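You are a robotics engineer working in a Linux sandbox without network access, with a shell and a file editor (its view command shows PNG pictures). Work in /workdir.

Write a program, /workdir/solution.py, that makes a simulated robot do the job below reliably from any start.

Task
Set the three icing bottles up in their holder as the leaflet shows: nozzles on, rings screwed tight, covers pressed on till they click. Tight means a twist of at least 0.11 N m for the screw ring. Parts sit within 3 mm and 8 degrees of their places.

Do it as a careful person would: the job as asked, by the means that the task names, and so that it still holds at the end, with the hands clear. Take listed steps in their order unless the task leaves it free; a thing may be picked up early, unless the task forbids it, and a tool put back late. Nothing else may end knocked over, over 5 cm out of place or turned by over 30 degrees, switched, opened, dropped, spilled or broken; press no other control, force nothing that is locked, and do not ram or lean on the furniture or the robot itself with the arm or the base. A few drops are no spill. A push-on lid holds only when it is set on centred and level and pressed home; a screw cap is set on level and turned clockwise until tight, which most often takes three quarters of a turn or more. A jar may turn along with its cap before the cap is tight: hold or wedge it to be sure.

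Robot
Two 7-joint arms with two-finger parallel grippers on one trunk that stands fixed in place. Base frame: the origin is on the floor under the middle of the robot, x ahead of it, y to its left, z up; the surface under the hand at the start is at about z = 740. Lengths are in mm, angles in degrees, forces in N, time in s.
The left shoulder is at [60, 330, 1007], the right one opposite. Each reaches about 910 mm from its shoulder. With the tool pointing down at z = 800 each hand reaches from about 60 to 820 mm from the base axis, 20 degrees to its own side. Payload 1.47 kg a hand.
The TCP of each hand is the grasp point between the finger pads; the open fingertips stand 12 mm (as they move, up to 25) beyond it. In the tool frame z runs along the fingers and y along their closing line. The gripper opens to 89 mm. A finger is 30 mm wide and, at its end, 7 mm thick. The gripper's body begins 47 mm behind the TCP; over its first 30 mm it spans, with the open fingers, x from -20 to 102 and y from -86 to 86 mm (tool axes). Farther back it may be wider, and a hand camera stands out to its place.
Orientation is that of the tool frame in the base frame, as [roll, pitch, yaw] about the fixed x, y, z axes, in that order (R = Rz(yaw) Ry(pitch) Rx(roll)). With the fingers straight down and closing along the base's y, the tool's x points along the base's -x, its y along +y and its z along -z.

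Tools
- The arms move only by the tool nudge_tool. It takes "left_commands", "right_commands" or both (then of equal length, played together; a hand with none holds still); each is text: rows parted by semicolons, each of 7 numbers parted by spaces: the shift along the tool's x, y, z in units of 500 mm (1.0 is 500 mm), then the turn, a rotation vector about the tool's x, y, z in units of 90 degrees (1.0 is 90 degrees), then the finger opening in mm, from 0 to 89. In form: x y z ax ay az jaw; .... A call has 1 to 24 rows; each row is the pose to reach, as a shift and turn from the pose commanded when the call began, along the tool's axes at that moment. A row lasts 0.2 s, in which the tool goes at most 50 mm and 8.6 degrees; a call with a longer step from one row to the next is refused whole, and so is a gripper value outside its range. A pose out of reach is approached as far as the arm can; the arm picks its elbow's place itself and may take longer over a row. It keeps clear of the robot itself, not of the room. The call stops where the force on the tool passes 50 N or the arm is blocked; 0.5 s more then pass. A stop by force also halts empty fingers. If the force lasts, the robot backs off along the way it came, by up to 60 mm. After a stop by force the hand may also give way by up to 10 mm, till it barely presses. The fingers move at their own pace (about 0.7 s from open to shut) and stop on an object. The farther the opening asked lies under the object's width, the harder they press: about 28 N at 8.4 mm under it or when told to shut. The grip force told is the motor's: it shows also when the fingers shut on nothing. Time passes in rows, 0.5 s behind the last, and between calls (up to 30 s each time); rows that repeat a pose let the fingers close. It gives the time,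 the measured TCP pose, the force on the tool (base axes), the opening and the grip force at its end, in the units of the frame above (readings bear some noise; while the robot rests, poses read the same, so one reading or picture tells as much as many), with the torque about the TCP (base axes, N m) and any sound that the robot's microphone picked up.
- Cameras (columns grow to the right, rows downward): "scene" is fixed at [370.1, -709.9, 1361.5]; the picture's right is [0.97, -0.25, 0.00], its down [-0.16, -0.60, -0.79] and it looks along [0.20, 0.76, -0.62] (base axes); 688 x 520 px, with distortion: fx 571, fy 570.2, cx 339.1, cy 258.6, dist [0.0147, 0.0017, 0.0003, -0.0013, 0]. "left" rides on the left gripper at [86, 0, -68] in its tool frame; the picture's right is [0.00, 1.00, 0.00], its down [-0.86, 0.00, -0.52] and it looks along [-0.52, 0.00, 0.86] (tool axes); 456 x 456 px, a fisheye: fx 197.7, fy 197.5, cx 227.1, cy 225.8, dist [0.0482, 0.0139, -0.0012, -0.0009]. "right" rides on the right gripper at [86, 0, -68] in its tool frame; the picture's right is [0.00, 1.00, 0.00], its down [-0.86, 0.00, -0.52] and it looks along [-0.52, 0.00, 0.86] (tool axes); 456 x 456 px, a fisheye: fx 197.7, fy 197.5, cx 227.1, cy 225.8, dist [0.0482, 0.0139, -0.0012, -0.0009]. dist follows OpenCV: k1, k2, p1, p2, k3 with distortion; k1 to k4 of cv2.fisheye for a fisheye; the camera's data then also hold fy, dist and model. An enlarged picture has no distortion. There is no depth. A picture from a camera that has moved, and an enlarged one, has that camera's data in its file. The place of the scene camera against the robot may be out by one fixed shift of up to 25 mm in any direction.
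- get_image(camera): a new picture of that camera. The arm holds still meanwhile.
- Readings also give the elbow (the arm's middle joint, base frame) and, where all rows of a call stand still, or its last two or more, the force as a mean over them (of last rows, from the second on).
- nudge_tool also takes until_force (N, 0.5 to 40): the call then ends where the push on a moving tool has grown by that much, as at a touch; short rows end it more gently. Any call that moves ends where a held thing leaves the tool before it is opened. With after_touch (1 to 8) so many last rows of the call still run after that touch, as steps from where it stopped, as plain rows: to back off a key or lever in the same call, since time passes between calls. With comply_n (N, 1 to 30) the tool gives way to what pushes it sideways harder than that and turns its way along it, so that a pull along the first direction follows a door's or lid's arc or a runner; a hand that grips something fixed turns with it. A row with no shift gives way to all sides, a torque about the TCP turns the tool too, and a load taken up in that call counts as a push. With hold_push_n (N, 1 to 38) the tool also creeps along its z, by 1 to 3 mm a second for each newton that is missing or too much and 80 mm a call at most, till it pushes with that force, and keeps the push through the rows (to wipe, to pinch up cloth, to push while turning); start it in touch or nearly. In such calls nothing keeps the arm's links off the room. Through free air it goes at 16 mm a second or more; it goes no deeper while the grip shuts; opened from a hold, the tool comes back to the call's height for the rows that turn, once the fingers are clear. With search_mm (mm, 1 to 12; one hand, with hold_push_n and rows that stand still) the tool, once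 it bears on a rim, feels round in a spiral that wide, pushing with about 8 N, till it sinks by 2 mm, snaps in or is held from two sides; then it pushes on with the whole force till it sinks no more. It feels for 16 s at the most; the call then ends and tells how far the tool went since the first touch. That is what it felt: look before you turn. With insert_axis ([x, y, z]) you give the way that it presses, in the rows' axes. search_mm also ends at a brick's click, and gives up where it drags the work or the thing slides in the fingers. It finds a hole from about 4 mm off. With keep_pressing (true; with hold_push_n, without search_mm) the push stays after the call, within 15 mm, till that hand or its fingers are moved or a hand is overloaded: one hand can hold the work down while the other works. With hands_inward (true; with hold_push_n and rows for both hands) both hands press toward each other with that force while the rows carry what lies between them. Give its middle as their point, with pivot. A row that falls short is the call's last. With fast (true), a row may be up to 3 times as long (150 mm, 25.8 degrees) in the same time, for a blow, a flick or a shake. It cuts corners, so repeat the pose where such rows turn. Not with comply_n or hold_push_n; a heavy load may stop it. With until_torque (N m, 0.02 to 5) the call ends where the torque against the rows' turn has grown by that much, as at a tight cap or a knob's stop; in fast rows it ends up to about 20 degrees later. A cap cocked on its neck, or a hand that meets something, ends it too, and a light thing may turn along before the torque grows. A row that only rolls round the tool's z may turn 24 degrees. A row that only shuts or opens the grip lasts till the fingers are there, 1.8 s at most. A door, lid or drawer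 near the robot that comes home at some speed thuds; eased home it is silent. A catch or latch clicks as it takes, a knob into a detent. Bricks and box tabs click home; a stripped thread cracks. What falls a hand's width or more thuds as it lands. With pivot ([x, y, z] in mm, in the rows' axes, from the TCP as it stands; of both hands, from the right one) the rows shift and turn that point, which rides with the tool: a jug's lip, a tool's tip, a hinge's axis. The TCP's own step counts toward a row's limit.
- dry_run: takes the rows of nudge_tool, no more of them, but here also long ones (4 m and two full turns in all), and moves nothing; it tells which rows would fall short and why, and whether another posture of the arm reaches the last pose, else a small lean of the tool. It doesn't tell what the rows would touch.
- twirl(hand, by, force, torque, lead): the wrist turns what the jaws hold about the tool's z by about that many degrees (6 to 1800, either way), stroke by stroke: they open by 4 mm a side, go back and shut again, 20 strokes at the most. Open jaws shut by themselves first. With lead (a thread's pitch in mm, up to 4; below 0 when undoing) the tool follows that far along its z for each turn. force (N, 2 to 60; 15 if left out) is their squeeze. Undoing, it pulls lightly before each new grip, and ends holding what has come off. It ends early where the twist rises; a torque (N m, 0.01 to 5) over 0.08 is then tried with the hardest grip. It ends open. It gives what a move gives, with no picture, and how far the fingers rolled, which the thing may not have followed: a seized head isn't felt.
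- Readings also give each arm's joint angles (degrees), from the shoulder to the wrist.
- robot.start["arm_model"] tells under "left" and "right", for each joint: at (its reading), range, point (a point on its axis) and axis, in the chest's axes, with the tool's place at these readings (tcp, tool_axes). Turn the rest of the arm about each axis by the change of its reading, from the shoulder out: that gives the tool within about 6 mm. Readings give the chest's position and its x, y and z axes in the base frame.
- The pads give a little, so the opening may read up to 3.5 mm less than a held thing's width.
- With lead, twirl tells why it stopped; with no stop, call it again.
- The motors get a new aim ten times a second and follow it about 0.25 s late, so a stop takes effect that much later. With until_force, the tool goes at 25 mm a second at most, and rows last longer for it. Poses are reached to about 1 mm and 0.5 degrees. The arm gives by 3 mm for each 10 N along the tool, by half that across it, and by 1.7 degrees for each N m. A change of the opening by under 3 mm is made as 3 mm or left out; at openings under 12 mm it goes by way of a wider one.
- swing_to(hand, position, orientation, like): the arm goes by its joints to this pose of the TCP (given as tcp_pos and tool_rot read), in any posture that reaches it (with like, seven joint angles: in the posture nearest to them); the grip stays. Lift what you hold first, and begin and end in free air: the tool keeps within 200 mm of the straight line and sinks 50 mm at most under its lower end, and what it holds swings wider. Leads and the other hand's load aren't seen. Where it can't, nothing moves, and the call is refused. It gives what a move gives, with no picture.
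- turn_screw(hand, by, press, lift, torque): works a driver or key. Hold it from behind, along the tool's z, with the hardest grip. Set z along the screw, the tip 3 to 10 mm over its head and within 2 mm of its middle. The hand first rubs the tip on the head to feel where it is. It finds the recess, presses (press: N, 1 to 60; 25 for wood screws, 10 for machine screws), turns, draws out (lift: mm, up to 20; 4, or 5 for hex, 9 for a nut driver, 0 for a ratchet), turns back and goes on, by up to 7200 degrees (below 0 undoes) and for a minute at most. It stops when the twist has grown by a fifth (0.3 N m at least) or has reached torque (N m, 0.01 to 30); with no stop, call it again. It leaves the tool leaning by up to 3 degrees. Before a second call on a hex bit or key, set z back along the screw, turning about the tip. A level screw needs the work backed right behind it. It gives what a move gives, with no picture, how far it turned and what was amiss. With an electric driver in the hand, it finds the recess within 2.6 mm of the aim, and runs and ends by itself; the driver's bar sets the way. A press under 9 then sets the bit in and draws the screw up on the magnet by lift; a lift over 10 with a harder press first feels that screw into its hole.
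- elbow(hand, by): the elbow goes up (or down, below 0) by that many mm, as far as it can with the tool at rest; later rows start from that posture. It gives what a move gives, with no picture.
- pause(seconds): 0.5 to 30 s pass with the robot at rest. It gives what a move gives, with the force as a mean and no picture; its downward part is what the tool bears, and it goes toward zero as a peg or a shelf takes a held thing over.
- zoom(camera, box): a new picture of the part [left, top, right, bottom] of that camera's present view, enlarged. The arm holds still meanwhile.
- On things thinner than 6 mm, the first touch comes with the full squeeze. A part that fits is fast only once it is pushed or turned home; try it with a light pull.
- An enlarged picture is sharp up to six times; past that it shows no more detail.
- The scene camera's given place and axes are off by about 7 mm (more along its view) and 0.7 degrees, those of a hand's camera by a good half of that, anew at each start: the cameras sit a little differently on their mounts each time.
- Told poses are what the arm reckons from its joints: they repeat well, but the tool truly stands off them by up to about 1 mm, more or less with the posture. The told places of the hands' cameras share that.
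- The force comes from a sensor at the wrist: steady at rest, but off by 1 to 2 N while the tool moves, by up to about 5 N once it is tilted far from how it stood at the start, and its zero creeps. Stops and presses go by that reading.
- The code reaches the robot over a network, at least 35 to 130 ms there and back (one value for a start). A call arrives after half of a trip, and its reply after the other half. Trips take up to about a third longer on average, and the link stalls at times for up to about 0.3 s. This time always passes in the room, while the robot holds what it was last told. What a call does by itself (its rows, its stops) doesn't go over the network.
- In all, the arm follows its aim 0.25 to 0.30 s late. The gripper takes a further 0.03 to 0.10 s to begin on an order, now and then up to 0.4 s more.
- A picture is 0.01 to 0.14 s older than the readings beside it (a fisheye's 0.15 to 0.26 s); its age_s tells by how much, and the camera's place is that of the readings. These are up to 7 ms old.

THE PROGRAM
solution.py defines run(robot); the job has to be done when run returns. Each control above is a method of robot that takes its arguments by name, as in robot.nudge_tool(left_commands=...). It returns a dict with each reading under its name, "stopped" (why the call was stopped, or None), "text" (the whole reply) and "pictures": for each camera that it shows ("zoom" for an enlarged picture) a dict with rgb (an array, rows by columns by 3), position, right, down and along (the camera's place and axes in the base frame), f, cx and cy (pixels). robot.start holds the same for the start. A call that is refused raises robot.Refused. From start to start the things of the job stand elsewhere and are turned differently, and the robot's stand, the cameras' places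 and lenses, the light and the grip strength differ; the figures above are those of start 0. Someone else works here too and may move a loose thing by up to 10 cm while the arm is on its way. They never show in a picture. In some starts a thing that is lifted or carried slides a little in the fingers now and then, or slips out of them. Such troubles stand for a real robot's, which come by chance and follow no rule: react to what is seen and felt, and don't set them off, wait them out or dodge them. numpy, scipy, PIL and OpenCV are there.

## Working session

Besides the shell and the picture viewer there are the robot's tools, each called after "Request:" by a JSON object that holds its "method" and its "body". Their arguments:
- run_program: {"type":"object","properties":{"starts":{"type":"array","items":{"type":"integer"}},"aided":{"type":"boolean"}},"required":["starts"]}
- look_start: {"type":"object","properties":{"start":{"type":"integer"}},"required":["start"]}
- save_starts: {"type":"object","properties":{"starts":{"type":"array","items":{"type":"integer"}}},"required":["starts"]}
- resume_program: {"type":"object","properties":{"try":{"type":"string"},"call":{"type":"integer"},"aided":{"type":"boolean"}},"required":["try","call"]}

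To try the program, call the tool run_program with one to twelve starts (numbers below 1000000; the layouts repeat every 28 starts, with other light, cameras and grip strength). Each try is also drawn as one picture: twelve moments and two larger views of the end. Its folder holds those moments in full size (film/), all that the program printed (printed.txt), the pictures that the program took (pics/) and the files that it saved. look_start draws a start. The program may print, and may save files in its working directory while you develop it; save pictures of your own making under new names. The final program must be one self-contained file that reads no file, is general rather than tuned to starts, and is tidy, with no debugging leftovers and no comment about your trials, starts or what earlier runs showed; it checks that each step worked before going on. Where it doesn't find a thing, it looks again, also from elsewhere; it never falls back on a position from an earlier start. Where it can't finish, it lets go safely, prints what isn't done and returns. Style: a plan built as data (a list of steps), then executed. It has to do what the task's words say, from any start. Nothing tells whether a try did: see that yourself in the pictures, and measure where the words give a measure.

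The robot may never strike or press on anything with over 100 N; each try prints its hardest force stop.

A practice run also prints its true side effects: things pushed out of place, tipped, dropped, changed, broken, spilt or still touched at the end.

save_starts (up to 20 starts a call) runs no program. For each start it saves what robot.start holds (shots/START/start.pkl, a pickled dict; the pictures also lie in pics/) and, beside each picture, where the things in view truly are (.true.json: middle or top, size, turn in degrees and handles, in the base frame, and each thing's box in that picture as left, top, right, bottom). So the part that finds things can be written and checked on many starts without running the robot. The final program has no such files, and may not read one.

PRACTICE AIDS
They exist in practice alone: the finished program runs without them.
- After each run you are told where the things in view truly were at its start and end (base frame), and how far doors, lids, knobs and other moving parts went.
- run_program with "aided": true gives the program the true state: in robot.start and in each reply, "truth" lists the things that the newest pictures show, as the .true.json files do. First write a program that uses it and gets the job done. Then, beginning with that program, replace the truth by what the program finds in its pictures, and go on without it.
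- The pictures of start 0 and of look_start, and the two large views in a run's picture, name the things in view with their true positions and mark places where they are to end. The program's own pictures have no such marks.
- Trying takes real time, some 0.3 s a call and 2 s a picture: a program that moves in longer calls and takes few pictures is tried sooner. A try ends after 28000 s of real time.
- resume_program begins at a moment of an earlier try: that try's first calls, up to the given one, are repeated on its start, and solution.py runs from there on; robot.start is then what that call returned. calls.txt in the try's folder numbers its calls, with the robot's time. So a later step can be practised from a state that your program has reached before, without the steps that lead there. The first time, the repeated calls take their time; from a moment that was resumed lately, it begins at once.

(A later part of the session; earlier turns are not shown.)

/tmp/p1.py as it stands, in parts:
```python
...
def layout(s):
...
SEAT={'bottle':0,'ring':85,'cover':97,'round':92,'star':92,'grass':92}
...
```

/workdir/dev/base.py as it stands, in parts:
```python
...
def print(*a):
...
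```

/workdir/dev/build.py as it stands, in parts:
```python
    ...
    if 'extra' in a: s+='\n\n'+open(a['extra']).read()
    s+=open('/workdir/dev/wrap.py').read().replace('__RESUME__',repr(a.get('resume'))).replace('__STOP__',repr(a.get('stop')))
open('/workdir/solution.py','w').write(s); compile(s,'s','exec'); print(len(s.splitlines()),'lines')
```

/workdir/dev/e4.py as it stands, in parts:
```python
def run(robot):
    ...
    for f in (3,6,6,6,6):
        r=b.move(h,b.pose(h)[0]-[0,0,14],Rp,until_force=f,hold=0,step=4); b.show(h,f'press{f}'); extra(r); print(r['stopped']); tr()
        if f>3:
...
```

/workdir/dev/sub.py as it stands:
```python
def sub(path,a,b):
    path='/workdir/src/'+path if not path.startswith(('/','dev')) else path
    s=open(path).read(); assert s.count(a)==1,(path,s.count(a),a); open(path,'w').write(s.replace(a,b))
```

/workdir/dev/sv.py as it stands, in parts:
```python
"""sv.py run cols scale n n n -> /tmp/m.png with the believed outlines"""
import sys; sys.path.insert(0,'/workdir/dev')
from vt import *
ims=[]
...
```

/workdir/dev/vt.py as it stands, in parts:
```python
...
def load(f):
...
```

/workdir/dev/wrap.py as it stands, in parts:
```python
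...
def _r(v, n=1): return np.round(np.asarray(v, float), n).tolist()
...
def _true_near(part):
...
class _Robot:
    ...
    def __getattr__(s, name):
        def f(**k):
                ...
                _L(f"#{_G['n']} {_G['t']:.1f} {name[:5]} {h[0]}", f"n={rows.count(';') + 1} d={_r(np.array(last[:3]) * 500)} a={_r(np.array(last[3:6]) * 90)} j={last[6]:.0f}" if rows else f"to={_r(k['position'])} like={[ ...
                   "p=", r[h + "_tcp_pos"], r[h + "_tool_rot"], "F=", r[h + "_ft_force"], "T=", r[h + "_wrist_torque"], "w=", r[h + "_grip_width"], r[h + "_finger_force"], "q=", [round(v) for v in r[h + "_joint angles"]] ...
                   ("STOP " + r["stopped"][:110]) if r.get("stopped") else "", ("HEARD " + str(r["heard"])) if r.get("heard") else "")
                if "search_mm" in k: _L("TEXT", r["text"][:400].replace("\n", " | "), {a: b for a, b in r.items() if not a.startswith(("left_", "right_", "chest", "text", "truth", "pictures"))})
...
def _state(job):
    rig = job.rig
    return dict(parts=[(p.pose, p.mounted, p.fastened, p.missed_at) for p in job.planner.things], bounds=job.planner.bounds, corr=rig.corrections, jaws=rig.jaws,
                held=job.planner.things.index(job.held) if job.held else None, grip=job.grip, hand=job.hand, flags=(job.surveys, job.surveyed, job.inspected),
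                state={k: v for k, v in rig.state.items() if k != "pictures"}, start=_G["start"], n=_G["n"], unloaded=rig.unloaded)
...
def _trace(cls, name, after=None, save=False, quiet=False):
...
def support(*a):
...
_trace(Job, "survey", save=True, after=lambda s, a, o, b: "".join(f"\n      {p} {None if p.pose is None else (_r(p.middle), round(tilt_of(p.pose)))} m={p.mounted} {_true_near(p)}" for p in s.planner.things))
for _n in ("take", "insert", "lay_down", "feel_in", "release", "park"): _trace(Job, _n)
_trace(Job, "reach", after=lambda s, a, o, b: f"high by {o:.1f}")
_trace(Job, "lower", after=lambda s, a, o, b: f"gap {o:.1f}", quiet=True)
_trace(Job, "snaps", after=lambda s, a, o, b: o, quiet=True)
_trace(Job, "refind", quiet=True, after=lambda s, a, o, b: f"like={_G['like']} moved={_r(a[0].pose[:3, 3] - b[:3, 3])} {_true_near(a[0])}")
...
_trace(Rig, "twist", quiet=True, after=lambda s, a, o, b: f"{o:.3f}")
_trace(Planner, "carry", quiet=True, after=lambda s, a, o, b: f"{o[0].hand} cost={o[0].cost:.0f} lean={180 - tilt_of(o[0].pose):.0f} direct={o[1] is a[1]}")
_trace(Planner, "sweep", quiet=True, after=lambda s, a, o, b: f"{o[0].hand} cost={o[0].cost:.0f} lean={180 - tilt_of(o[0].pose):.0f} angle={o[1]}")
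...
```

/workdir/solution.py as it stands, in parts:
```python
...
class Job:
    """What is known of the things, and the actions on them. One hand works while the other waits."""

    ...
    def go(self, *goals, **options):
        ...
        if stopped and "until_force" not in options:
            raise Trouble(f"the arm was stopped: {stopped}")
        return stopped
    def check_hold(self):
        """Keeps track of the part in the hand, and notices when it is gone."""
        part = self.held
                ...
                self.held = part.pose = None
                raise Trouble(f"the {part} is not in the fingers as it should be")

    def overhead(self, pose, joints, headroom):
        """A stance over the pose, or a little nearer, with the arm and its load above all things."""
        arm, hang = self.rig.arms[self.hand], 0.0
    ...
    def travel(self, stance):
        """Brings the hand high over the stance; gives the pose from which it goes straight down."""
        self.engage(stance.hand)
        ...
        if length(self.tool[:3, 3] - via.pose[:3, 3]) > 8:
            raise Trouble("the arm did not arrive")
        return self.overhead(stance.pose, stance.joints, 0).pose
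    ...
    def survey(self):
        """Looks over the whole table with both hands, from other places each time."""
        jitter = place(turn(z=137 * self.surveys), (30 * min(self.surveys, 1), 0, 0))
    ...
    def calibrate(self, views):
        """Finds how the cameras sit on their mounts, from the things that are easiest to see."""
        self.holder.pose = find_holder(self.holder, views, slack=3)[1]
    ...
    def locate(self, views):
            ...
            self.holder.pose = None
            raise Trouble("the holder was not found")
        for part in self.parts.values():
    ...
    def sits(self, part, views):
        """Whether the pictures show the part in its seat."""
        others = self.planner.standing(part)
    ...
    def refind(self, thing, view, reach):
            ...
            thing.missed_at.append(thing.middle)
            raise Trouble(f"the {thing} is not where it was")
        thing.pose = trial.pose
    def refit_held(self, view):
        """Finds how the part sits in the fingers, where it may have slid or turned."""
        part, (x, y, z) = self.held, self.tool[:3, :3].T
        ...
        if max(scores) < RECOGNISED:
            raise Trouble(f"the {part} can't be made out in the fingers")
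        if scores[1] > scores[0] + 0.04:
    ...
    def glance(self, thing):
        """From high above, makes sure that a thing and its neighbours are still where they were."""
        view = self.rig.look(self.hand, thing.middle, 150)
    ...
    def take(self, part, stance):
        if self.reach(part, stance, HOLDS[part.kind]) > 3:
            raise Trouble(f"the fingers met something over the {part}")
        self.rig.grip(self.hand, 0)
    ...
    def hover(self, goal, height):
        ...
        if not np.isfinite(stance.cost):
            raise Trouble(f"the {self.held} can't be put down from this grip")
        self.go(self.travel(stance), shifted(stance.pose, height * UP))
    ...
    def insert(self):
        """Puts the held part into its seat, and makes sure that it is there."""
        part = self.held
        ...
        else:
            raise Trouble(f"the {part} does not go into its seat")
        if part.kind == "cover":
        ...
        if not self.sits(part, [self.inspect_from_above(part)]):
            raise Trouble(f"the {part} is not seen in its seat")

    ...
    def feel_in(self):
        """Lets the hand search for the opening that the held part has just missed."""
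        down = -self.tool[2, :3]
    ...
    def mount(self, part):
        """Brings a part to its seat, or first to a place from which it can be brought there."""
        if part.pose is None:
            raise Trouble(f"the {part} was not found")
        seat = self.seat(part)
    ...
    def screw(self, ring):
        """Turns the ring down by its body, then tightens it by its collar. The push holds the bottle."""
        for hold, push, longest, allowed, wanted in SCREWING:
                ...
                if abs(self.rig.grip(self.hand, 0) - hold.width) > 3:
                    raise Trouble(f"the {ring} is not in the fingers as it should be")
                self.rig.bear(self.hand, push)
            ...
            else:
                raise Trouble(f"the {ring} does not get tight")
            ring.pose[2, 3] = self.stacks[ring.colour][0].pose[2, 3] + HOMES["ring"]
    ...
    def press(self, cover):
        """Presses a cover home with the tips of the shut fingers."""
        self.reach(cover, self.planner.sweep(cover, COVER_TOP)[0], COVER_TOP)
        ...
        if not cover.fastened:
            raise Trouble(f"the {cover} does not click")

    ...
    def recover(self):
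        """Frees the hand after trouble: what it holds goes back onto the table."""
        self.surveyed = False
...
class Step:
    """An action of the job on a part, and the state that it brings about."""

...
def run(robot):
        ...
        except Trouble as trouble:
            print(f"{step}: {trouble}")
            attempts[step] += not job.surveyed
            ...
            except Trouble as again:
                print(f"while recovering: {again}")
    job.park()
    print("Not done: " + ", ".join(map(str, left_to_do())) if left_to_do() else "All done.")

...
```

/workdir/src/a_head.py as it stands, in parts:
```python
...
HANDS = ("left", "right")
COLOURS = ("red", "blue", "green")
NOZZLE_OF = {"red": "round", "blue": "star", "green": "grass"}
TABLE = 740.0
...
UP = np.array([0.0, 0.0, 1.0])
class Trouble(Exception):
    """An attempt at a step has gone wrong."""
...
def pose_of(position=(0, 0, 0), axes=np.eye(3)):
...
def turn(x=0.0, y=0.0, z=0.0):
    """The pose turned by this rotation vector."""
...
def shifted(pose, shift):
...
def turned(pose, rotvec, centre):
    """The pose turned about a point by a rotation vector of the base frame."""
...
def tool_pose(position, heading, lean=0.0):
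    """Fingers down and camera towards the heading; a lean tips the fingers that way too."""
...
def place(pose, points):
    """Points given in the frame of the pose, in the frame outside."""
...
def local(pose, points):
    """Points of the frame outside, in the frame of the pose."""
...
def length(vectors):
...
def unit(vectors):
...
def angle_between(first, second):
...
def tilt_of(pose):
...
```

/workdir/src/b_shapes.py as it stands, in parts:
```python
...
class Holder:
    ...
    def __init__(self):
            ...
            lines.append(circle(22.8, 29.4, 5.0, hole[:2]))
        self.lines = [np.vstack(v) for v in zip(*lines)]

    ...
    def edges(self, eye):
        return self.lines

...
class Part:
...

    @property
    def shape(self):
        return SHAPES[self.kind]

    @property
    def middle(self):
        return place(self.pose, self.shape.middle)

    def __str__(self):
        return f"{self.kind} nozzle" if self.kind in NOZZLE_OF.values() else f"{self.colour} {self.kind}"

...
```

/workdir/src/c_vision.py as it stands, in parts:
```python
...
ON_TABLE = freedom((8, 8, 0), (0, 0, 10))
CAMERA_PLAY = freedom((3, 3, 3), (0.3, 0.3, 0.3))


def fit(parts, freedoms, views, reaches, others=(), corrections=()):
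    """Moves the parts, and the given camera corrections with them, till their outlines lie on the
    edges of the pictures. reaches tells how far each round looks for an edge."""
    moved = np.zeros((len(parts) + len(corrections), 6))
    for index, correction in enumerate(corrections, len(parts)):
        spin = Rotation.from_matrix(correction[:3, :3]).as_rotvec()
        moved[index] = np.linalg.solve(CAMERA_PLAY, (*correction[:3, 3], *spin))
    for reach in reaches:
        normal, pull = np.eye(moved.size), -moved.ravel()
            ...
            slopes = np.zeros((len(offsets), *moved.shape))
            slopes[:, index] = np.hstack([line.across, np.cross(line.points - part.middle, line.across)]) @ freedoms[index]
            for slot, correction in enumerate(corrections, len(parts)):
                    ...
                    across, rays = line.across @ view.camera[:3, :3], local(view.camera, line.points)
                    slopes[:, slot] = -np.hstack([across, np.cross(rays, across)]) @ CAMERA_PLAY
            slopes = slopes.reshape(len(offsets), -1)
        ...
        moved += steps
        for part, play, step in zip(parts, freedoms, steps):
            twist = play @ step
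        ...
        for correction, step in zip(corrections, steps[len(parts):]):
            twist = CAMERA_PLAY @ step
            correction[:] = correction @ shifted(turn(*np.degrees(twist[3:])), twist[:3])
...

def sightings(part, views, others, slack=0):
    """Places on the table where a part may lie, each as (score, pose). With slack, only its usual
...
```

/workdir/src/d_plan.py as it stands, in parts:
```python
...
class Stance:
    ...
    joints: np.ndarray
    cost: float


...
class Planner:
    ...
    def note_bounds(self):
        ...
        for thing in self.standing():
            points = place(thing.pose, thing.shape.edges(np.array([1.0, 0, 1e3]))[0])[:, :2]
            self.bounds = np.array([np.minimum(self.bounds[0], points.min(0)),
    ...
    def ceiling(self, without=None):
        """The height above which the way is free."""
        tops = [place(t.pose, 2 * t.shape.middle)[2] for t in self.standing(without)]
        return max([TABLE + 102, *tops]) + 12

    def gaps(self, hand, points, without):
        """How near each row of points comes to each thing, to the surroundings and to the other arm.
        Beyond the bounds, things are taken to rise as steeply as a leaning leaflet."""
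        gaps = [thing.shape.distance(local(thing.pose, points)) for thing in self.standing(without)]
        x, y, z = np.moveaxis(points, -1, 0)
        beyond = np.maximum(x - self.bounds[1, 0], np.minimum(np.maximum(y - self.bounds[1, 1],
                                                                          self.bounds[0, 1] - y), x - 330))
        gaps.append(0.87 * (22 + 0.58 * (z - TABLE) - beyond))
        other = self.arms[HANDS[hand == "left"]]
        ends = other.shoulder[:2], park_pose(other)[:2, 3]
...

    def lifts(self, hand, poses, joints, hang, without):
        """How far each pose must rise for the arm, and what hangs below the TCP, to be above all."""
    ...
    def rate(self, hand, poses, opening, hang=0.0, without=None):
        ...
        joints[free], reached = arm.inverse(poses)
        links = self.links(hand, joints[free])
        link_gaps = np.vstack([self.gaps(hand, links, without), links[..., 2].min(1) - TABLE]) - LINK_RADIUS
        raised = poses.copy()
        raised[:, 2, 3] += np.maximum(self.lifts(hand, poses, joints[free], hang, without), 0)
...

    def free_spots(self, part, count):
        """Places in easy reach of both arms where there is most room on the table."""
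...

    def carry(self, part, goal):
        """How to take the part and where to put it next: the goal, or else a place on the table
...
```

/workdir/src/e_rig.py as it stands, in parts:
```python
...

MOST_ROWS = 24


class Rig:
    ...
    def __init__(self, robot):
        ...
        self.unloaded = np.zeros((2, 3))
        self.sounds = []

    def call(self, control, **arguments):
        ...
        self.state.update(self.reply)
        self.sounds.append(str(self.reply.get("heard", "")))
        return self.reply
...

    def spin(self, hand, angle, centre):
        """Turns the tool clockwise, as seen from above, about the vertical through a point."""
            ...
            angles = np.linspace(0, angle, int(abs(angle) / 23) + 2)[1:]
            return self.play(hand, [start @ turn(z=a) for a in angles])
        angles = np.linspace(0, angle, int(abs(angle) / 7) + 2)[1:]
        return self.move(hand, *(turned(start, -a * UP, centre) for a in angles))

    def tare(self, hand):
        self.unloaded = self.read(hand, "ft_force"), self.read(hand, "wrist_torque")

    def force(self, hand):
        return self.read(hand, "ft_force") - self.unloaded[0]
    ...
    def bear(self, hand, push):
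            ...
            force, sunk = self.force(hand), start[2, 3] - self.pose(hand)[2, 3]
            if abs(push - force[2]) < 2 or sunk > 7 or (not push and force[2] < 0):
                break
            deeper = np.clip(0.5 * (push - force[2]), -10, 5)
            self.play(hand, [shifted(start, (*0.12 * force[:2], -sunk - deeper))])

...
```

View /workdir/runs/016_start0/film.png

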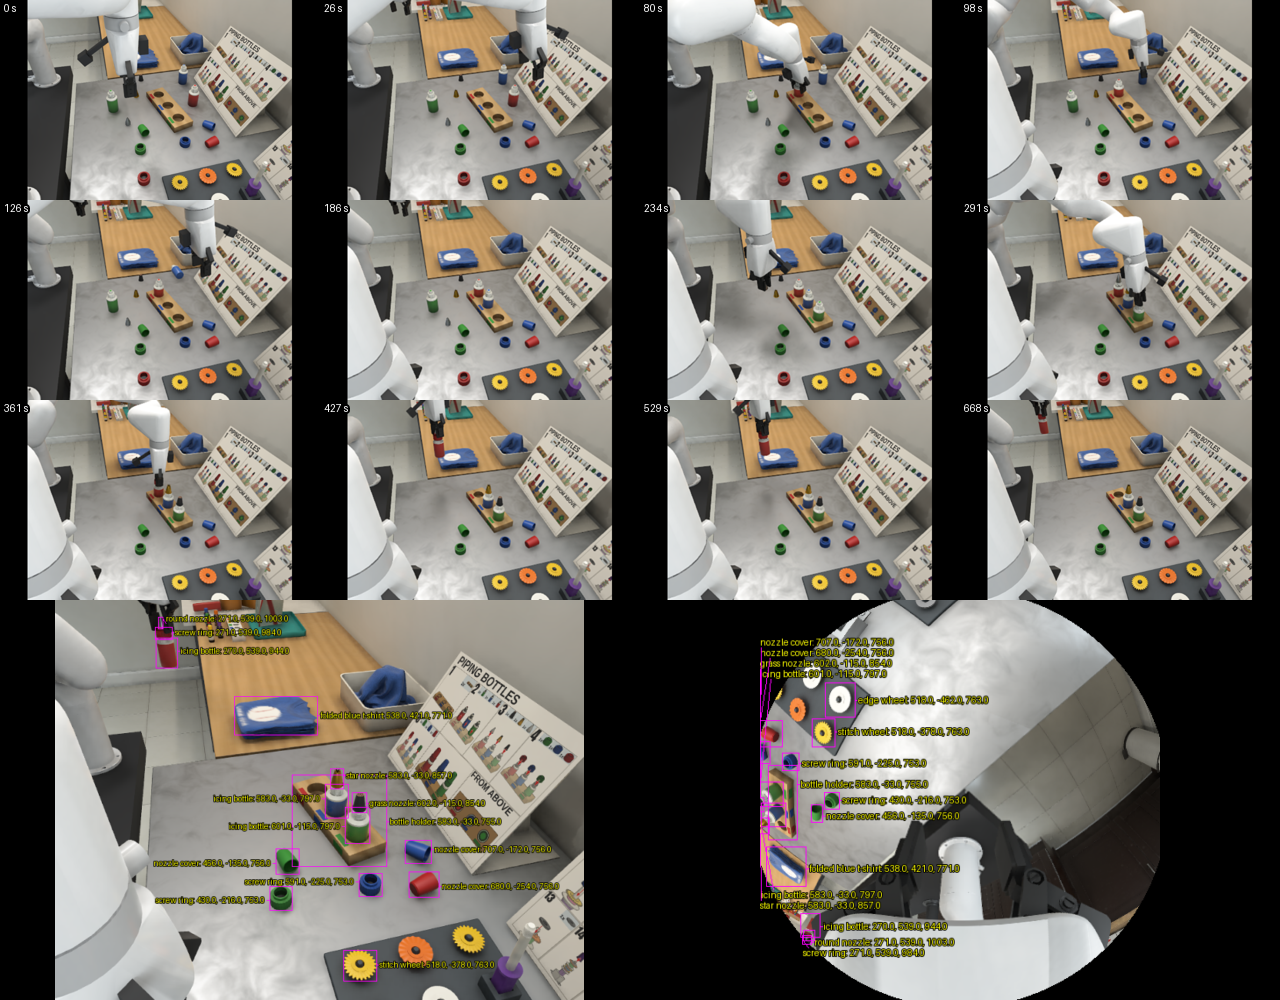

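```bash
cd /workdir && python3 - <<'EOF'
import sys; sys.path.insert(0,'dev')
from sub import sub
# ---- fit: prior on the corrections is centred on where they are
sub('c_vision.py','''CAMERA_PLAY = freedom((3, 3, 3), (0.3, 0.3, 0.3))


def fit(parts, freedoms, views, reaches, others=(), corrections=()):
    """Moves the parts, and the given camera corrections with them, till their outlines lie on the
    edges of the pictures. reaches tells how far each round looks for an edge."""
    moved = np.zeros((len(parts) + len(corrections), 6))
    for index, correction in enumerate(corrections, len(parts)):
        spin = Rotation.from_matrix(correction[:3, :3]).as_rotvec()
        moved[index] = np.linalg.solve(CAMERA_PLAY, (*correction[:3, 3], *spin))
''','''

def fit(parts, play, views, reaches, others=(), camera_play=0.0):
    """Moves the parts till their outlines lie on the edges of the pictures. reaches tells how far each
    round looks for an edge. With camera_play (mm), the cameras' corrections are fitted too."""
    corrections = list({id(view.correction): view.correction for view in views if camera_play}.values())
    camera_play = camera_play * freedom((1, 1, 1), (0.1, 0.1, 0.1))
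    moved = np.zeros((len(parts) + len(corrections), 6))
''')
sub('c_vision.py',"line.across)]) @ freedoms[index]","line.across)]) @ play")
sub('c_vision.py',"np.cross(rays, across)]) @ CAMERA_PLAY","np.cross(rays, across)]) @ camera_play")
sub('c_vision.py',"        for part, play, step in zip(parts, freedoms, steps):","        for part, step in zip(parts, steps):")
sub('c_vision.py',"twist = CAMERA_PLAY @ step","twist = camera_play @ step")
s=open('src/c_vision.py').read(); i=s.index('def sightings(')
s=s[:i]+'''def sightings(part, rests, views, others, slack=0):
    """Places on the table where a part may lie in one of these ways, each as (score, pose)."""
    found = []
    chart = table_map(views, part.tint, TABLE + 12)
    for spot, rest in product(spots(chart, TABLE + 12, 10 if part.tint == "silver" else 7), rests):
        near = [view for view in views if view.shows(spot)]
        around = [other for other in others if length(other.middle - spot) < other.shape.size + 90]
        headings = range(0, 360, 15) if rest[0] % 180 else [0]
        poses = [resting_pose(part.shape, rest, spot, heading) for heading in headings]
        score, pose = scan(part.shape, poses, shift_table(22 if part.kind == "bottle" else 14, 2), near, around, slack)
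        trial = replace(part, pose=pose)
        if slack:
            score *= min(1, tint_share(part, pose, near, around) / 0.5)
        else:
            fit([trial], ON_TABLE, near, (2, 1, 0.5), around)
            score = likeness(trial, near, around)
        found.append((score * 0.75 ** sum(length(trial.middle - missed) < 15 for missed in part.missed_at), trial.pose))
    return found


def find_all(parts, views, fixed, least, upset=False, slack=0):
    """Gives the parts their likeliest poses on the table, no two in one place; returns those found.
    Unless they may be upset, they are taken to lie in their usual way."""
    found = []
    for group in ([p for p in parts if p.kind == "bottle"], [p for p in parts if p.kind != "bottle"]):
        offers = [(score, pose, part) for part in group for score, pose in
                  sightings(part, part.shape.rests[:None if upset else 1], views, fixed + found, slack)]
        for score, pose, part in sorted(offers, key=lambda offer: -offer[0]):
            middle = place(pose, part.shape.middle)
            if score > least and part not in found and all(
                    other.shape.distance(local(other.pose, middle)) > 5 for other in fixed + found):
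                part.pose = pose
                found.append(part)
    return found
'''
open('src/c_vision.py','w').write(s)
sub('b_shapes.py','''    def __str__(self):
        return f"{self.kind} nozzle"''','''    @property
    def points(self):
        return place(self.pose, self.shape.rims[0])

    def __str__(self):
        return f"{self.kind} nozzle"''')
sub('b_shapes.py',"        self.lines = [np.vstack(v) for v in zip(*lines)]","        self.rims = [np.vstack(v) for v in zip(*lines)]")
sub('b_shapes.py',"        return self.lines","        return self.rims")
# ---- planner
sub('d_plan.py',"            points = place(thing.pose, thing.shape.edges(np.array([1.0, 0, 1e3]))[0])[:, :2]","            points = thing.points[:, :2]")
sub('d_plan.py','''        tops = [place(t.pose, 2 * t.shape.middle)[2] for t in self.standing(without)]
        return max([TABLE + 102, *tops]) + 12
''','''        return max([TABLE + 102, *(thing.points[:, 2].max() for thing in self.standing(without))]) + 12

    def surroundings(self, points):
        """How high unknown things may stand under each point: beyond the bounds they are taken to
        rise as steeply as a leaning leaflet."""
        x, y = points[..., 0], points[..., 1]
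        sideways = np.maximum(y - self.bounds[1, 1], self.bounds[0, 1] - y)
        return TABLE + (np.maximum(x - self.bounds[1, 0], np.minimum(sideways, x - 330)) - 22) / 0.58
''')
sub('d_plan.py','''to the surroundings and to the other arm.
        Beyond the bounds, things are taken to rise as steeply as a leaning leaflet."""''','''to the surroundings and to the arms."""''')
sub('d_plan.py','''        x, y, z = np.moveaxis(points, -1, 0)
        beyond = np.maximum(x - self.bounds[1, 0], np.minimum(np.maximum(y - self.bounds[1, 1],
                                                                          self.bounds[0, 1] - y), x - 330))
        gaps.append(0.87 * (22 + 0.58 * (z - TABLE) - beyond))
''','''        gaps.append(0.5 * (points[..., 2] - self.surroundings(points)))
''')
sub('d_plan.py','''    def free_spots(self''','''    def shortfall(self, points, margin, without):
        """How far each row of points must rise to pass over all that is within the margin of it."""
        floor = np.maximum(self.surroundings(points), TABLE)
        for thing in self.standing(without):
            level = points * (1, 1, 0) + thing.middle[2] * UP
            near = thing.shape.distance(local(thing.pose, level)) < margin
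            floor[near] = np.maximum(floor[near], thing.points[:, 2].max())
        return (floor - points[..., 2]).max(-1)

    def low_way(self, start, end, part):
        """Poses for carrying a part from over one stance to over another, no higher than what lies
        between them needs; None if the arm can't follow them."""
        arm, ends = self.arms[start.hand], np.array([start.pose[:3, 3], end.pose[:3, 3]])
        count = int(max(length(ends[1] - ends[0]) / 25, np.abs(end.joints - start.joints).max() / 6)) + 3
        joints = np.linspace(start.joints, end.joints, count)
        poses = arm.forward(joints)[0]
        poses[:, :3, 3], poses[0], poses[-1] = np.linspace(*ends, count), start.pose, end.pose
        cloud = np.vstack([hand_points(HOLDS[part.kind].width)[0], local(start.pose, part.points)])
        points = np.einsum("nij,pj->npi", poses[:, :3, :3], cloud) + poses[:, None, :3, 3]
        links = self.links(start.hand, arm.inverse(poses, joints, 8)[0]) - LINK_RADIUS * UP
        heights = poses[:, 2, 3] + 18 + np.maximum(self.shortfall(points, 22, part),
                                                   self.shortfall(links, LINK_RADIUS + 15, part))
        heights[[0, -1]] = np.maximum(heights[[0, -1]], ends[:, 2])
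        for _ in range(count ** 2):
            heights[1:-1] = np.maximum(heights[1:-1], (heights[:-2] + heights[2:]) / 2)
        poses[:, 2, 3] = heights
        joints, reached = arm.inverse(poses, joints)
        clear = self.gaps(start.hand, self.links(start.hand, joints), part)[-2:].min() > LINK_RADIUS
        return list(poses) if reached.all() and clear and np.abs(np.diff(joints, axis=0)).max() < 20 else None

    def free_spots(self''')
# ---- rig
sub('e_rig.py','''            if abs(push - force[2]) < 2 or sunk > 7 or (not push and force[2] < 0):
                break
            deeper = np.clip(0.5 * (push - force[2]), -10, 5)
''','''            if abs(push - force[2]) < 2.5 or sunk > 7 or (not push and force[2] < 0):
                break
            deeper = np.clip(GIVE * (push - force[2]), -20, 10)
''')
sub('e_rig.py',"MOST_ROWS = 24\n","MOST_ROWS = 24\nGIVE = 0.62  # mm that the aim of a pressing arm goes on for each newton\n")
sub('e_rig.py',"def spin(self, hand, angle, centre):","def spin(self, hand, angle, centre, **options):")
sub('e_rig.py',"[start @ turn(z=a) for a in angles])","[start @ turn(z=a) for a in angles], **options)")
sub('e_rig.py',"for a in angles))","for a in angles), **options)")
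EOF
cat > src/f_job.py <<'EOF'


# ---------------------------------------------------------------- the job

TINTS = {"round": "silver", "star": "gold", "grass": "black"}
# Heights over a bottle's base: where a part comes to rest, where it ends when it is fastened, and
# where it hovers, clear of what it goes onto.
SEATS = {"bottle": 0.0, "ring": 85.0, "cover": 98.0, **dict.fromkeys(TINTS, 92.0)}
HOMES = {"ring": 77.5, "cover": 97.0}
HOVERS = {"bottle": 35.0, "ring": 137.0, "cover": 137.0, **dict.fromkeys(TINTS, 111.0)}
# For the survey: the x, heading and lean of the hand, and the x that it looks at.
STATIONS = [(420, -160, 0, 440), (670, -160, 0, 700), (660, 0, 10, 730), (470, 0, 0, 440)]
# For screwing: the hold, the push that keeps the bottle from turning, the longest stroke, the whole
# turn allowed, and the torque that ends the stage. Tight is 0.11 N m.
SCREWING = [(HOLDS["ring"], 15, 320, 2200, 0.06), (COLLAR, 30, 40, 400, 0.15)]
MOST_TORQUE = 0.25
PITCH = 2.0
HEADROOM = 55.0
RECOGNISED = 0.27


class Job:
    """What is known of the things, and the actions on them. One hand works while the other waits."""

    def __init__(self, robot):
        self.rig = Rig(robot)
        self.holder = Part("holder", "wooden", None)
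        self.stacks = {colour: [Part(kind, colour, TINTS.get(kind, colour))
                                for kind in ("bottle", NOZZLE_OF[colour], "ring", "cover")] for colour in COLOURS}
        self.parts = {(part.kind, part.colour): part for stack in self.stacks.values() for part in stack}
        self.planner = Planner(self.rig.arms, [self.holder, *self.parts.values()])
        self.hand = self.held = self.grip = None
        self.surveys, self.surveyed, self.inspected = 0, False, False

    @property
    def tool(self):
        return self.rig.pose(self.hand)

    @property
    def joints(self):
        return self.rig.read(self.hand, "joint angles")

    def seat(self, part, heights=None):
        if part.kind == "bottle":
            return pose_of(place(self.holder.pose, Holder.holes[part.colour]))
        heights = heights or (HOMES if part.fastened else SEATS)
        return pose_of(self.stacks[part.colour][0].pose[:3, 3] + heights[part.kind] * UP)

    # ---- moving about

    def go(self, *goals, **options):
        stopped = self.rig.move(self.hand, *goals, **options)
        self.check_hold()
        if stopped and "until_force" not in options:
            raise Trouble(f"the arm was stopped: {stopped}")

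    def check_hold(self):
        """Keeps track of the part in the hand, and notices when it is gone."""
        part = self.held
        if part:
            part.pose = self.tool @ np.linalg.inv(self.grip)
            if abs(self.rig.read(self.hand, "grip_width") / HOLDS[part.kind].width - 1) > 0.22:
                self.held = part.pose = None
                raise Trouble(f"the {part} is not in the fingers as it should be")

    def overhead(self, pose, joints, headroom):
        """A stance over the pose, or a little nearer, with the arm and its load above all things."""
        arm, hang = self.rig.arms[self.hand], 0.0
        if self.held:
            hang = pose[2, 3] - place(pose @ np.linalg.inv(self.grip), self.held.shape.rims[0])[:, 2].min()
        lift = self.planner.lifts(self.hand, pose[None], joints[None], hang, self.held)[0] + headroom
        inward = unit((arm.shoulder - pose[:3, 3]) * (1, 1, 0))
        poses = [shifted(pose, max(lift, 0) * UP + pull * inward) for pull in range(0, 101, 25)]
        postures, reached = arm.inverse(poses, np.tile(joints, (len(poses), 1)))
        return Stance(self.hand, poses[reached.argmax()], postures[reached.argmax()])

    def rise(self):
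        way = [self.overhead(self.tool, self.joints, headroom).pose for headroom in (0, HEADROOM)]
        if way[1][2, 3] > self.tool[2, 3] + 3:
            self.go(*way)

    def park(self):
        self.rise()
        goal = park_pose(self.rig.arms[self.hand])
        if length(goal[:3, 3] - self.tool[:3, 3]) > 10:
            self.rig.swing(self.hand, goal)

    def engage(self, hand):
        if hand != self.hand:
            self.hand = HANDS[hand == "left"]
            self.park()
            self.hand = hand

    def travel(self, stance):
        """Brings the hand high over the stance; gives the pose from which it goes straight down."""
        self.engage(stance.hand)
        self.rise()
        via = self.overhead(stance.pose, stance.joints, HEADROOM)
        self.rig.swing(self.hand, via.pose, via.joints)
        self.check_hold()
        if length(self.tool[:3, 3] - via.pose[:3, 3]) > 8:
            raise Trouble("the arm did not arrive")
        return self.overhead(stance.pose, stance.joints, 0).pose

    def carry(self, goal, height):
        """Carries the held part to this height over the goal."""
        stance = self.planner.putting(self.hand, self.held, self.grip, goal)
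        if not np.isfinite(stance.cost):
            raise Trouble(f"the {self.held} can't be put down from this grip")
        hover = replace(stance, pose=shifted(stance.pose, height * UP))
        way = self.planner.low_way(Stance(self.hand, self.tool, self.joints), hover, self.held)
        if way:
            self.go(way[0])
            self.go(*way[1:])
        if way and self.planner.arm_clear(self.hand, stance.pose, self.joints, self.held):
            self.go(hover.pose)
        else:
            self.go(self.travel(stance), hover.pose)

    # ---- looking

    def look(self, thing, margin=20):
        return self.rig.look(self.hand, thing.middle, thing.shape.size + margin)

    def survey(self):
        """Looks over the whole table with both hands, from other places each time."""
        jitter = place(turn(z=137 * self.surveys), (30 * min(self.surveys, 1), 0, 0))
        self.surveys += 1
        views = []
        for hand in HANDS if self.hand != "right" else HANDS[::-1]:
            self.engage(hand)
            self.rise()
            side = self.rig.arms[hand].side
            for x, heading, lean, aim in STATIONS:
                self.rig.swing(hand, tool_pose(jitter + (x, 10 + 200 * side, 1030), heading * side, lean))
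                views += [self.rig.look(hand, np.array([aim, 10 + y * side, TABLE + 10]), 175) for y in (80, 320)]
        if self.holder.pose is None:
            self.calibrate(views)
        self.locate_holder(views)
        for stack in self.stacks.values():
            self.locate_stack(stack, views)
        self.locate_loose(views)
        self.planner.note_bounds()
        self.surveyed = True

    def calibrate(self, views):
        """Finds how the cameras sit on their mounts, from the things that are easiest to see."""
        self.holder.pose = find_holder(self.holder, views, slack=3)[1]
        marks = [part for part in self.parts.values() if part.kind in ("bottle", "ring") and not part.mounted]
        marks = [self.holder, *find_all(marks, views, [self.holder], 0.15, slack=3)]
        fit(marks, ON_TABLE, views, (14, 10, 5, 2, 1, 0.5), camera_play=3)

    def locate_holder(self, views):
        mounted = [part for part in self.parts.values() if part.mounted]
        self.holder.pose = max(find_holder(self.holder, views, mounted),
                               scan(self.holder.shape, [self.holder.pose], shift_table(6, 1), views, mounted),
                               key=lambda found: found[0])[1]
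        fit([self.holder], ON_TABLE, views, (2, 1, 0.5), mounted)
        if likeness(self.holder, views, mounted) < RECOGNISED:
            self.holder.pose = None
            raise Trouble("the holder was not found")
        for part in mounted:
            part.pose = self.seat(part)

    def locate_stack(self, stack, views):
        """Settles which parts are on a bottle: the next may have dropped on, the last may be gone."""
        count = sum(part.mounted for part in stack)
        for part in [part for part in stack[count:count + 1] if part.pose is None] + stack[:count][::-1]:
            if self.sits(part, views):
                part.mounted = True
                return
            part.pose, part.mounted, part.fastened = None, False, False

    def locate_loose(self, views):
        """Keeps the parts that lie where they did, and searches the table for the others."""
        for part in self.parts.values():
            if part.pose is not None and not part.mounted:
                others = self.planner.standing(part)
                fit([part], ON_TABLE, views, (3, 2, 1, 0.5), others)
                if likeness(part, views, others) < 0.33:
                    part.pose = None
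        for upset, least in ((False, 0.3), (True, 0.15)) if self.surveys == 1 else ((True, 0.15),):
            lost = [part for part in self.parts.values() if part.pose is None]
            find_all(lost, views, self.planner.standing(), least, upset)

    def sits(self, part, views):
        """Whether the pictures show the part in its seat."""
        others, seat = self.planner.standing(part), self.seat(part)
        heights = np.arange(-8, 1) if part.kind == "ring" and not part.fastened else [0]
        part.pose = scan(part.shape, [shifted(seat, z * UP) for z in heights], shift_table(3, 0.5), views, others)[1]
        fit([part], freedom((1, 1, 0.05), (0, 0, 0)), views, (1, 0.5), others)
        if part.mounted:
            return support(part.shape, part.pose, views, others) > RECOGNISED
        return likeness(part, views, others) > 0.36

    def refind(self, thing, view, allowed=7):
        """Corrects the pose of a thing, which should be about where it was."""
        others = self.planner.standing(thing)
        angles = (-16, -8, 0, 8, 16) if 20 < tilt_of(thing.pose) < 160 else (0,)
        poses = [turned(thing.pose, angle * UP, thing.middle) for angle in angles]
        trial = replace(thing, pose=scan(thing.shape, poses, shift_table(allowed + 7, 1), [view], others)[1])
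        fit([trial], ON_TABLE, [view], (2, 1, 0.5, 0.3), others)
        if support(trial.shape, trial.pose, [view], others) < RECOGNISED or length(trial.middle - thing.middle) > allowed:
            thing.missed_at.append(thing.middle)
            raise Trouble(f"the {thing} is not where it was")
        thing.pose = trial.pose

    def refit_held(self, view):
        """Finds how the part sits in the fingers, where it may have slid or turned."""
        part, (x, y, z) = self.held, self.tool[:3, :3].T
        poses = [turned(part.pose, angle * y, self.tool[:3, 3]) for angle in range(-30, 31, 5)]
        slid = replace(part, pose=scan(part.shape, poses, shift_table(16, 1, x, z), [view])[1])
        for trial in (part, slid):
            fit([trial], freedom((2, 0.5, 2), (1, 2, 1), self.tool[:3, :3]), [view], (3, 2, 1, 0.5, 0.3, 0.3))
        scores = [support(part.shape, trial.pose, [view]) for trial in (part, slid)]
        if max(scores) < 0.2:
            raise Trouble(f"the {part} can't be made out in the fingers")
        if scores[1] > scores[0] + 0.04:
            part.pose = slid.pose
        self.grip = np.linalg.inv(part.pose) @ self.tool

    def glance(self, thing):
        """From high above, makes sure that a thing and its neighbours are still where they were."""
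        view = self.rig.look(self.hand, thing.middle, 150)
        for other in self.planner.standing():
            if other.tint and not other.mounted and self.in_sight(other, view):
                self.refind(other, view)

    def in_sight(self, thing, view):
        """Whether most of the thing is in the view and not hidden."""
        seen = view.sample(view.clear, thing.points) > 0.5
        for other in self.planner.standing(thing):
            seen &= ~hidden(other.shape, other.pose, thing.points, view.eye) | (thing.mounted and not other.tint)
        return seen.mean() > 0.7

    # ---- handling

    def reach(self, part, stance, hold):
        """Brings the open fingers round the part, following it as the pictures show it. Gives how much
        too high they have stopped."""
        offset = np.linalg.inv(part.pose) @ stance.pose
        clear = self.travel(stance)
        if not part.mounted:
            self.glance(part)
        stack = [other for other in self.stacks[part.colour] if other.mounted] if part.mounted else [part]
        tips = place(stance.pose, [(x, 0, fingertip(hold.opening)) for x in (-15, 15)])
        height = max(other.points[:, 2].max() for other in stack) + 12 - tips[:, 2].min()
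        self.rig.jaws[self.hand] = hold.opening
        self.go(clear, shifted(part.pose @ offset, height * UP))
        self.refind(part, self.look(part))
        goal = part.pose @ offset
        self.go(shifted(goal, height * UP))
        self.rig.tare(self.hand)
        self.go(goal, stride=4.8, until_force=6)
        return self.tool[2, 3] - goal[2, 3]

    def take(self, part, stance):
        """Grips the part. Midway between the pads and still on the table, it shows up what is left of
        the camera's error."""
        if self.reach(part, stance, HOLDS[part.kind]) > 3:
            raise Trouble(f"the fingers met something over the {part}")
        self.rig.grip(self.hand, 0)
        across = self.tool[:3, 1]
        self.held = part
        self.grip = np.linalg.inv(shifted(part.pose, -local(self.tool, part.middle)[1] * across)) @ self.tool
        self.check_hold()
        axes = np.column_stack([np.cross(across, UP), across, UP])
        fit([part], freedom((3, 0.1, 0.2), (0.3, 0.3, 3), axes), [self.look(part)], (3, 2, 1, 0.5, 0.3), camera_play=1)
        self.grip = np.linalg.inv(part.pose) @ self.tool

    def lower(self, goal, height):
        """Lines the held part up over the goal and lowers it till it touches; gives how high it is then."""
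        now, wanted, origin = self.held.pose[:3, 2], goal[:3, 2], self.held.pose[:3, 3]
        rotvec = unit(np.cross(now, wanted)) * angle_between(now, wanted)
        tool = shifted(turned(self.tool, rotvec, origin), goal[:3, 3] - origin)
        self.go(shifted(tool, height * UP))
        self.rig.tare(self.hand)
        self.go(shifted(tool, -4 * UP), stride=2.4, until_force=4)
        return self.held.pose[2, 3] - goal[2, 3]

    def release(self):
        self.rig.bear(self.hand, 0)
        opening, self.held = HOLDS[self.held.kind].opening, None
        self.rig.grip(self.hand, opening)
        self.rise()

    def lay_down(self, goal):
        part = self.held
        self.carry(goal, 20)
        self.refit_held(self.look(part))
        self.lower(goal, 20)
        self.release()
        part.pose = goal
        view = self.look(part, 60)
        if self.in_sight(part, view):
            self.refind(part, view, 14)

    def insert(self):
        """Puts the held part into its seat, and makes sure that it is there."""
        part = self.held
        bottle, _, ring, _ = self.stacks[part.colour]
        base = {"bottle": self.holder, "cover": ring}.get(part.kind, bottle)
        height = HOVERS[part.kind] - SEATS[part.kind]
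        self.carry(self.seat(part), height)
        for _ in range(3):
            view = self.rig.look(self.hand, part.pose[:3, 3] - 5 * UP, 70)
            self.refit_held(view)
            self.refind(base, view)
            if base is ring:
                bottle.pose[:2, 3] = ring.pose[:2, 3]
            gap = self.lower(self.seat(part), height)
            if gap > 3:
                self.feel_in()
                gap = part.pose[2, 3] - self.seat(part)[2, 3]
            if abs(gap) <= 3:
                break
            self.rig.bear(self.hand, 0)
            self.go(shifted(self.tool, (height - gap) * UP))
        else:
            raise Trouble(f"the {part} does not go into its seat")
        part.fastened = part.kind == "cover" and self.clicks(22)
        part.mounted = True
        self.release()
        part.pose = self.seat(part)
        view = self.look(part, 40)
        if self.in_sight(part, view) and not self.sits(part, [view]):
            raise Trouble(f"the {part} is not seen in its seat")

    def feel_in(self):
        """Lets the hand search for the opening that the held part has just missed."""
        down = -self.tool[2, :3]
        self.rig.play(self.hand, [self.tool] * 2, hold_push_n=8, search_mm=4, insert_axis=down.tolist())
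        self.check_hold()

    def clicks(self, push):
        """Presses down with this force; tells whether a click was heard since the hand came down."""
        self.rig.bear(self.hand, push)
        return any(word in self.rig.heard for word in ("snap", "click"))

    def stroke(self, ring, hold, push, angle):
        """Grips the ring, turns it under a push and lets go; gives the torque at the end."""
        if abs(self.rig.grip(self.hand, 0) - hold.width) > 3:
            raise Trouble(f"the {ring} is not in the fingers as it should be")
        self.rig.bear(self.hand, push)
        stopped = self.rig.spin(self.hand, angle, ring.middle, until_torque=MOST_TORQUE)
        torque = self.rig.twist(self.hand, ring.middle)
        self.rig.bear(self.hand, 0)
        self.rig.grip(self.hand, hold.opening)
        if stopped and "torque" not in stopped:
            raise Trouble(f"the arm was stopped: {stopped}")
        return MOST_TORQUE if stopped else torque

    # ---- the actions of the plan

    def mount(self, part):
        """Brings a part to its seat, or first to a place from which it can be brought there."""
        if part.pose is None:
            raise Trouble(f"the {part} was not found")
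        seat = self.seat(part)
        stance, goal = self.planner.route(part, seat)
        self.take(part, stance)
        if goal is seat:
            self.insert()
        else:
            self.lay_down(goal)

    def screw(self, ring):
        """Turns the ring down by its body, then tightens it by its collar."""
        home = self.seat(ring, HOMES)[2, 3]
        for hold, push, longest, allowed, wanted in SCREWING:
            stance, angle = self.planner.sweep(ring, hold)
            angle = min(angle, longest)
            self.reach(ring, stance, hold)
            start = self.tool
            for _ in range(int(allowed / angle) + 1):
                if self.stroke(ring, hold, push, angle) > wanted:
                    break
                sinking = min(PITCH * angle / 360, ring.pose[2, 3] - home)
                ring.pose, start = (shifted(pose, -sinking * UP) for pose in (ring.pose, start))
                self.rig.spin(self.hand, -angle, ring.middle)
                self.go(start)
            else:
                raise Trouble(f"the {ring} does not get tight")
            ring.pose[2, 3] = home
            self.rise()
        ring.fastened = True

    def press(self, cover):
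        """Presses a cover home with the tips of the shut fingers."""
        self.reach(cover, self.planner.sweep(cover, COVER_TOP)[0], COVER_TOP)
        cover.fastened = self.clicks(36)
        self.rig.bear(self.hand, 0)
        self.rise()
        if not cover.fastened:
            raise Trouble(f"the {cover} does not click")

    def inspect(self, _):
        self.survey()
        self.inspected = all(part.mounted for part in self.parts.values())

    def recover(self):
        """Frees the hand after trouble: what it holds goes back onto the table."""
        self.surveyed = False
        part = self.held
        if part:
            self.rig.bear(self.hand, 0)
            goals = (goal for spot in self.planner.free_spots(part, 6)
                     for goal in self.planner.stopovers(part, spot, part.shape.rests))
            for goal in goals:
                if np.isfinite(self.planner.putting(self.hand, part, self.grip, goal).cost):
                    return self.lay_down(goal)
        elif self.rig.jaws[self.hand] == 0:
            self.rig.grip(self.hand, self.rig.read(self.hand, "grip_width") + 14)


# ---------------------------------------------------------------- the plan

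@dataclass(frozen=True)
class Step:
    """An action of the job on a part, and the state that it brings about."""

    action: str
    result: str
    kind: str = None
    colour: str = None

    def __str__(self):
        return " ".join(filter(None, (self.action, self.colour, self.kind)))


PLAN = [
    *(Step("mount", "mounted", "bottle", colour) for colour in COLOURS),
    *(Step("mount", "mounted", NOZZLE_OF[colour], colour) for colour in COLOURS),
    *(Step(action, result, "ring", colour) for colour in COLOURS
      for action, result in (("mount", "mounted"), ("screw", "fastened"))),
    *(Step(action, result, "cover", colour) for colour in COLOURS
      for action, result in (("mount", "mounted"), ("press", "fastened"))),
    Step("inspect", "inspected"),
]
ATTEMPTS = 5


def run(robot):
    job, attempts = Job(robot), Counter()

    def subject(step):
        return job.parts.get((step.kind, step.colour), job)

    def left_to_do():
        return [step for step in PLAN if not getattr(subject(step), step.result)]

    while left_to_do() and attempts[left_to_do()[0]] < ATTEMPTS:
        step = left_to_do()[0]
        try:
            if job.surveyed:
                attempts[step] += 1
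                getattr(job, step.action)(subject(step))
            else:
                job.survey()
        except Trouble as trouble:
            print(f"{step}: {trouble}")
            attempts[step] += not job.surveyed
            try:
                job.recover()
            except Trouble as again:
                print(f"while recovering: {again}")
    job.park()
    print("Not done: " + ", ".join(map(str, left_to_do())) if left_to_do() else "All done.")
EOF
python3 - <<'EOF'
import sys; sys.path.insert(0,'/workdir/dev')
from sub import sub
sub('d_plan.py',"    def carry(self, part, goal):","    def route(self, part, goal):")
sub('d_plan.py',"    cost: float\n","    cost: float = 0.0\n")
sub('d_plan.py','''    def lifts(self''','''    def link_gaps(self, hand, joints, without):
        links = self.links(hand, joints)
        return np.vstack([self.gaps(hand, links, without), links[..., 2].min(1) - TABLE]) - LINK_RADIUS

    def arm_clear(self, hand, pose, joints, without):
        """Whether the arm, going on from this posture, gets to the pose and keeps off everything."""
        joints, reached = self.arms[hand].inverse([pose], [joints], 14)
        return reached[0] and self.link_gaps(hand, joints, without).min() > 0

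    def lifts(self''')
sub('d_plan.py','''        links = self.links(hand, joints[free])
        link_gaps = np.vstack([self.gaps(hand, links, without), links[..., 2].min(1) - TABLE]) - LINK_RADIUS
''','''        link_gaps = self.link_gaps(hand, joints[free], without)
''')
sub('d_plan.py','''        clear = self.gaps(start.hand, self.links(start.hand, joints), part)[-2:].min() > LINK_RADIUS
''','''        clear = self.link_gaps(start.hand, joints, part).min() > 0
''')
sub('e_rig.py',"        self.sounds = []\n","        self.heard = \"\"\n")
sub('e_rig.py','''self.sounds.append(str(self.reply.get("heard", "")))''','''self.heard += str(self.reply.get("heard", ""))''')
sub('e_rig.py','''    def tare(self, hand):
''','''    def tare(self, hand):
        """Forces, torques and sounds count from here on."""
        self.heard = ""
''')
sub('dev/wrap.py','_trace(Job, "snaps"','_trace(Job, "clicks"')
sub('dev/wrap.py','_trace(Planner, "carry"','_trace(Planner, "route"')
sub('dev/wrap.py','"feel_in", "release", "park"','"feel_in", "release", "park", "carry"')
sub('dev/wrap.py','for _n in ("take", "insert"','_trace(Job, "take", after=lambda s, a, o, b: f"{_true_near(a[0])} tilt={tilt_of(a[0].pose):.1f} corr={_r(s.rig.corrections[s.hand][:3, 3])}")\n_trace(Planner, "low_way", quiet=True, after=lambda s, a, o, b: o and [round(p[2, 3]) for p in o[::3]])\n_trace(Planner, "arm_clear", quiet=True, after=lambda s, a, o, b: o)\nfor _n in ("insert"')
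sub('dev/wrap.py','r["stopped"][:110]','r["stopped"][:90]')
EOF
cat > /tmp/p2.py <<'EOF'
sys_path=__import__('sys').path.insert(0,'/workdir/dev')
from vt import *
exec(open('/tmp/p1.py').read().split('def sim')[0].split('from vt import *')[1])
def sim(s,P):
    st=pickle.load(open(f'shots/{s}/start.pkl','rb')); pl=Planner({h:Arm(h,st) for h in HANDS},P); pl.note_bounds(); o=[]; t=time.time()
    for kinds in (('bottle',),('round','star','grass'),('ring',),('cover',)):
        for p in P:
            if p.kind not in kinds: continue
            goal=pose_of(place(P[0].pose,Holder.holes[p.colour]+(0,0,SEAT[p.kind])))
            for leg in range(3):
                try: tk,to=pl.route(p,goal)
                except Trouble as e: o.append(f'FAIL {p}'); break
                g=np.linalg.inv(p.pose)@tk.pose; put=pl.putting(tk.hand,p,g,to)
                w=pl.low_way(tk,replace(put,pose=shifted(put.pose,(HOVERS[p.kind]-SEATS[p.kind] if to is goal else 20)*UP)),p)
                hs=None if w is None else [place(x@np.linalg.inv(g),p.shape.rims[0])[:,2].min()-740 for x in w]
                o.append(f"{p.kind[0]}{tk.hand[0].upper()}{lean(tk.pose)}"+f":{tk.cost:.0f}"+('' if to is goal else '*')+('(swing)' if w is None else f"({len(w)};{hs[0]:.0f},{max(hs):.0f})")); p.pose=to
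                if to is goal: break
            p.pose=goal
            if p.kind=='ring': p.pose=shifted(goal,(0,0,-7.5))
    print(s,' '.join(o),f'{time.time()-t:.0f}s',flush=True)
for s in map(int,sys.argv[1:]):
    try: P=layout(s)
    except AssertionError: print(s,'skip'); continue
    sim(s,P)
EOF
cp /tmp/p1.py /tmp/p2.py dev/; python3 /tmp/p2.py 0 1 2 3 4 26
```

```text
0 bR12:5(9;18,48) bL12:5(12;18,124) bR0:3(15;18,126) rL0:5(12;18,126) sR0:5(16;18,152) gL12:8(17;18,152) rR0:6(20;18,152) rR0:6(21;18,149) rR0:5(12;18,148) cR12:10(17;18,164) cR12:14(22;18,199) cL12:10(21;18,149) 18s
1 bR12:5(15;18,120) bR0:4(17;18,126) bL24:8(15;18,126) rL0:6(14;18,126) sR24:14(11;31,126) gR0:6(10;38,126) rR12:7(12;18,152) rR0:6(17;18,143) rR24:14(11;48,149) cR12:11(19;18,152) cL12:11(23;18,142) cR12:16(28;27,161) 17s
2 bL12:5(8;46,48) bL12:5(14;18,126) bL12:5(14;18,126) rL0:5(12;18,126) sL0:6(12;18,152) gL12:6(15;18,152) rR12:8(18;18,152) rL0:6(11;18,143) rR0:5(16;18,148) cL12:14(24;18,152) cR12:20(26;66,181) cR12:12(20;18,194) 18s
3 bL0:4(10;18,48) bR0:3(14;18,126) bR0:5(15;18,126) rL0:5(9;18,126) sL12:8(12;18,126) gL12:8(20;21,152) rR12:10(10;19,152) rR0:8(12;39,149) rR0:5(14;18,148) cR0:19(18;18,152) cL12:12(23;18,142) cL-12:11(21;18,149) 18s
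4 bL0:3(14;18,48) bL12:5(13;18,48) bL24:7(14;18,126) rL12:9(9;36,126) sL0:8(15;18,152) gR0:5(16;18,126) rR12:9(17;18,152) rR12:9(13;18,148) rR-12:8(38;18,148) cR0:12(33;18,157) cL12:12(23;18,142) cR12:14(24;34,149) 19s
26 bL0:3(12;18,48) bL12:6(18;18,126) bL36:11(swing) rL24:8(14;18,126) sL12:7(11;18,126) gL36:12(24;18,126) rL12:7(11;18,152) rL12:7(15;18,152) rL36:11(15;18,149) cR0:11(21;18,153) cR0:23(22;18,167) cL24:14(22;18,161) 18s
```

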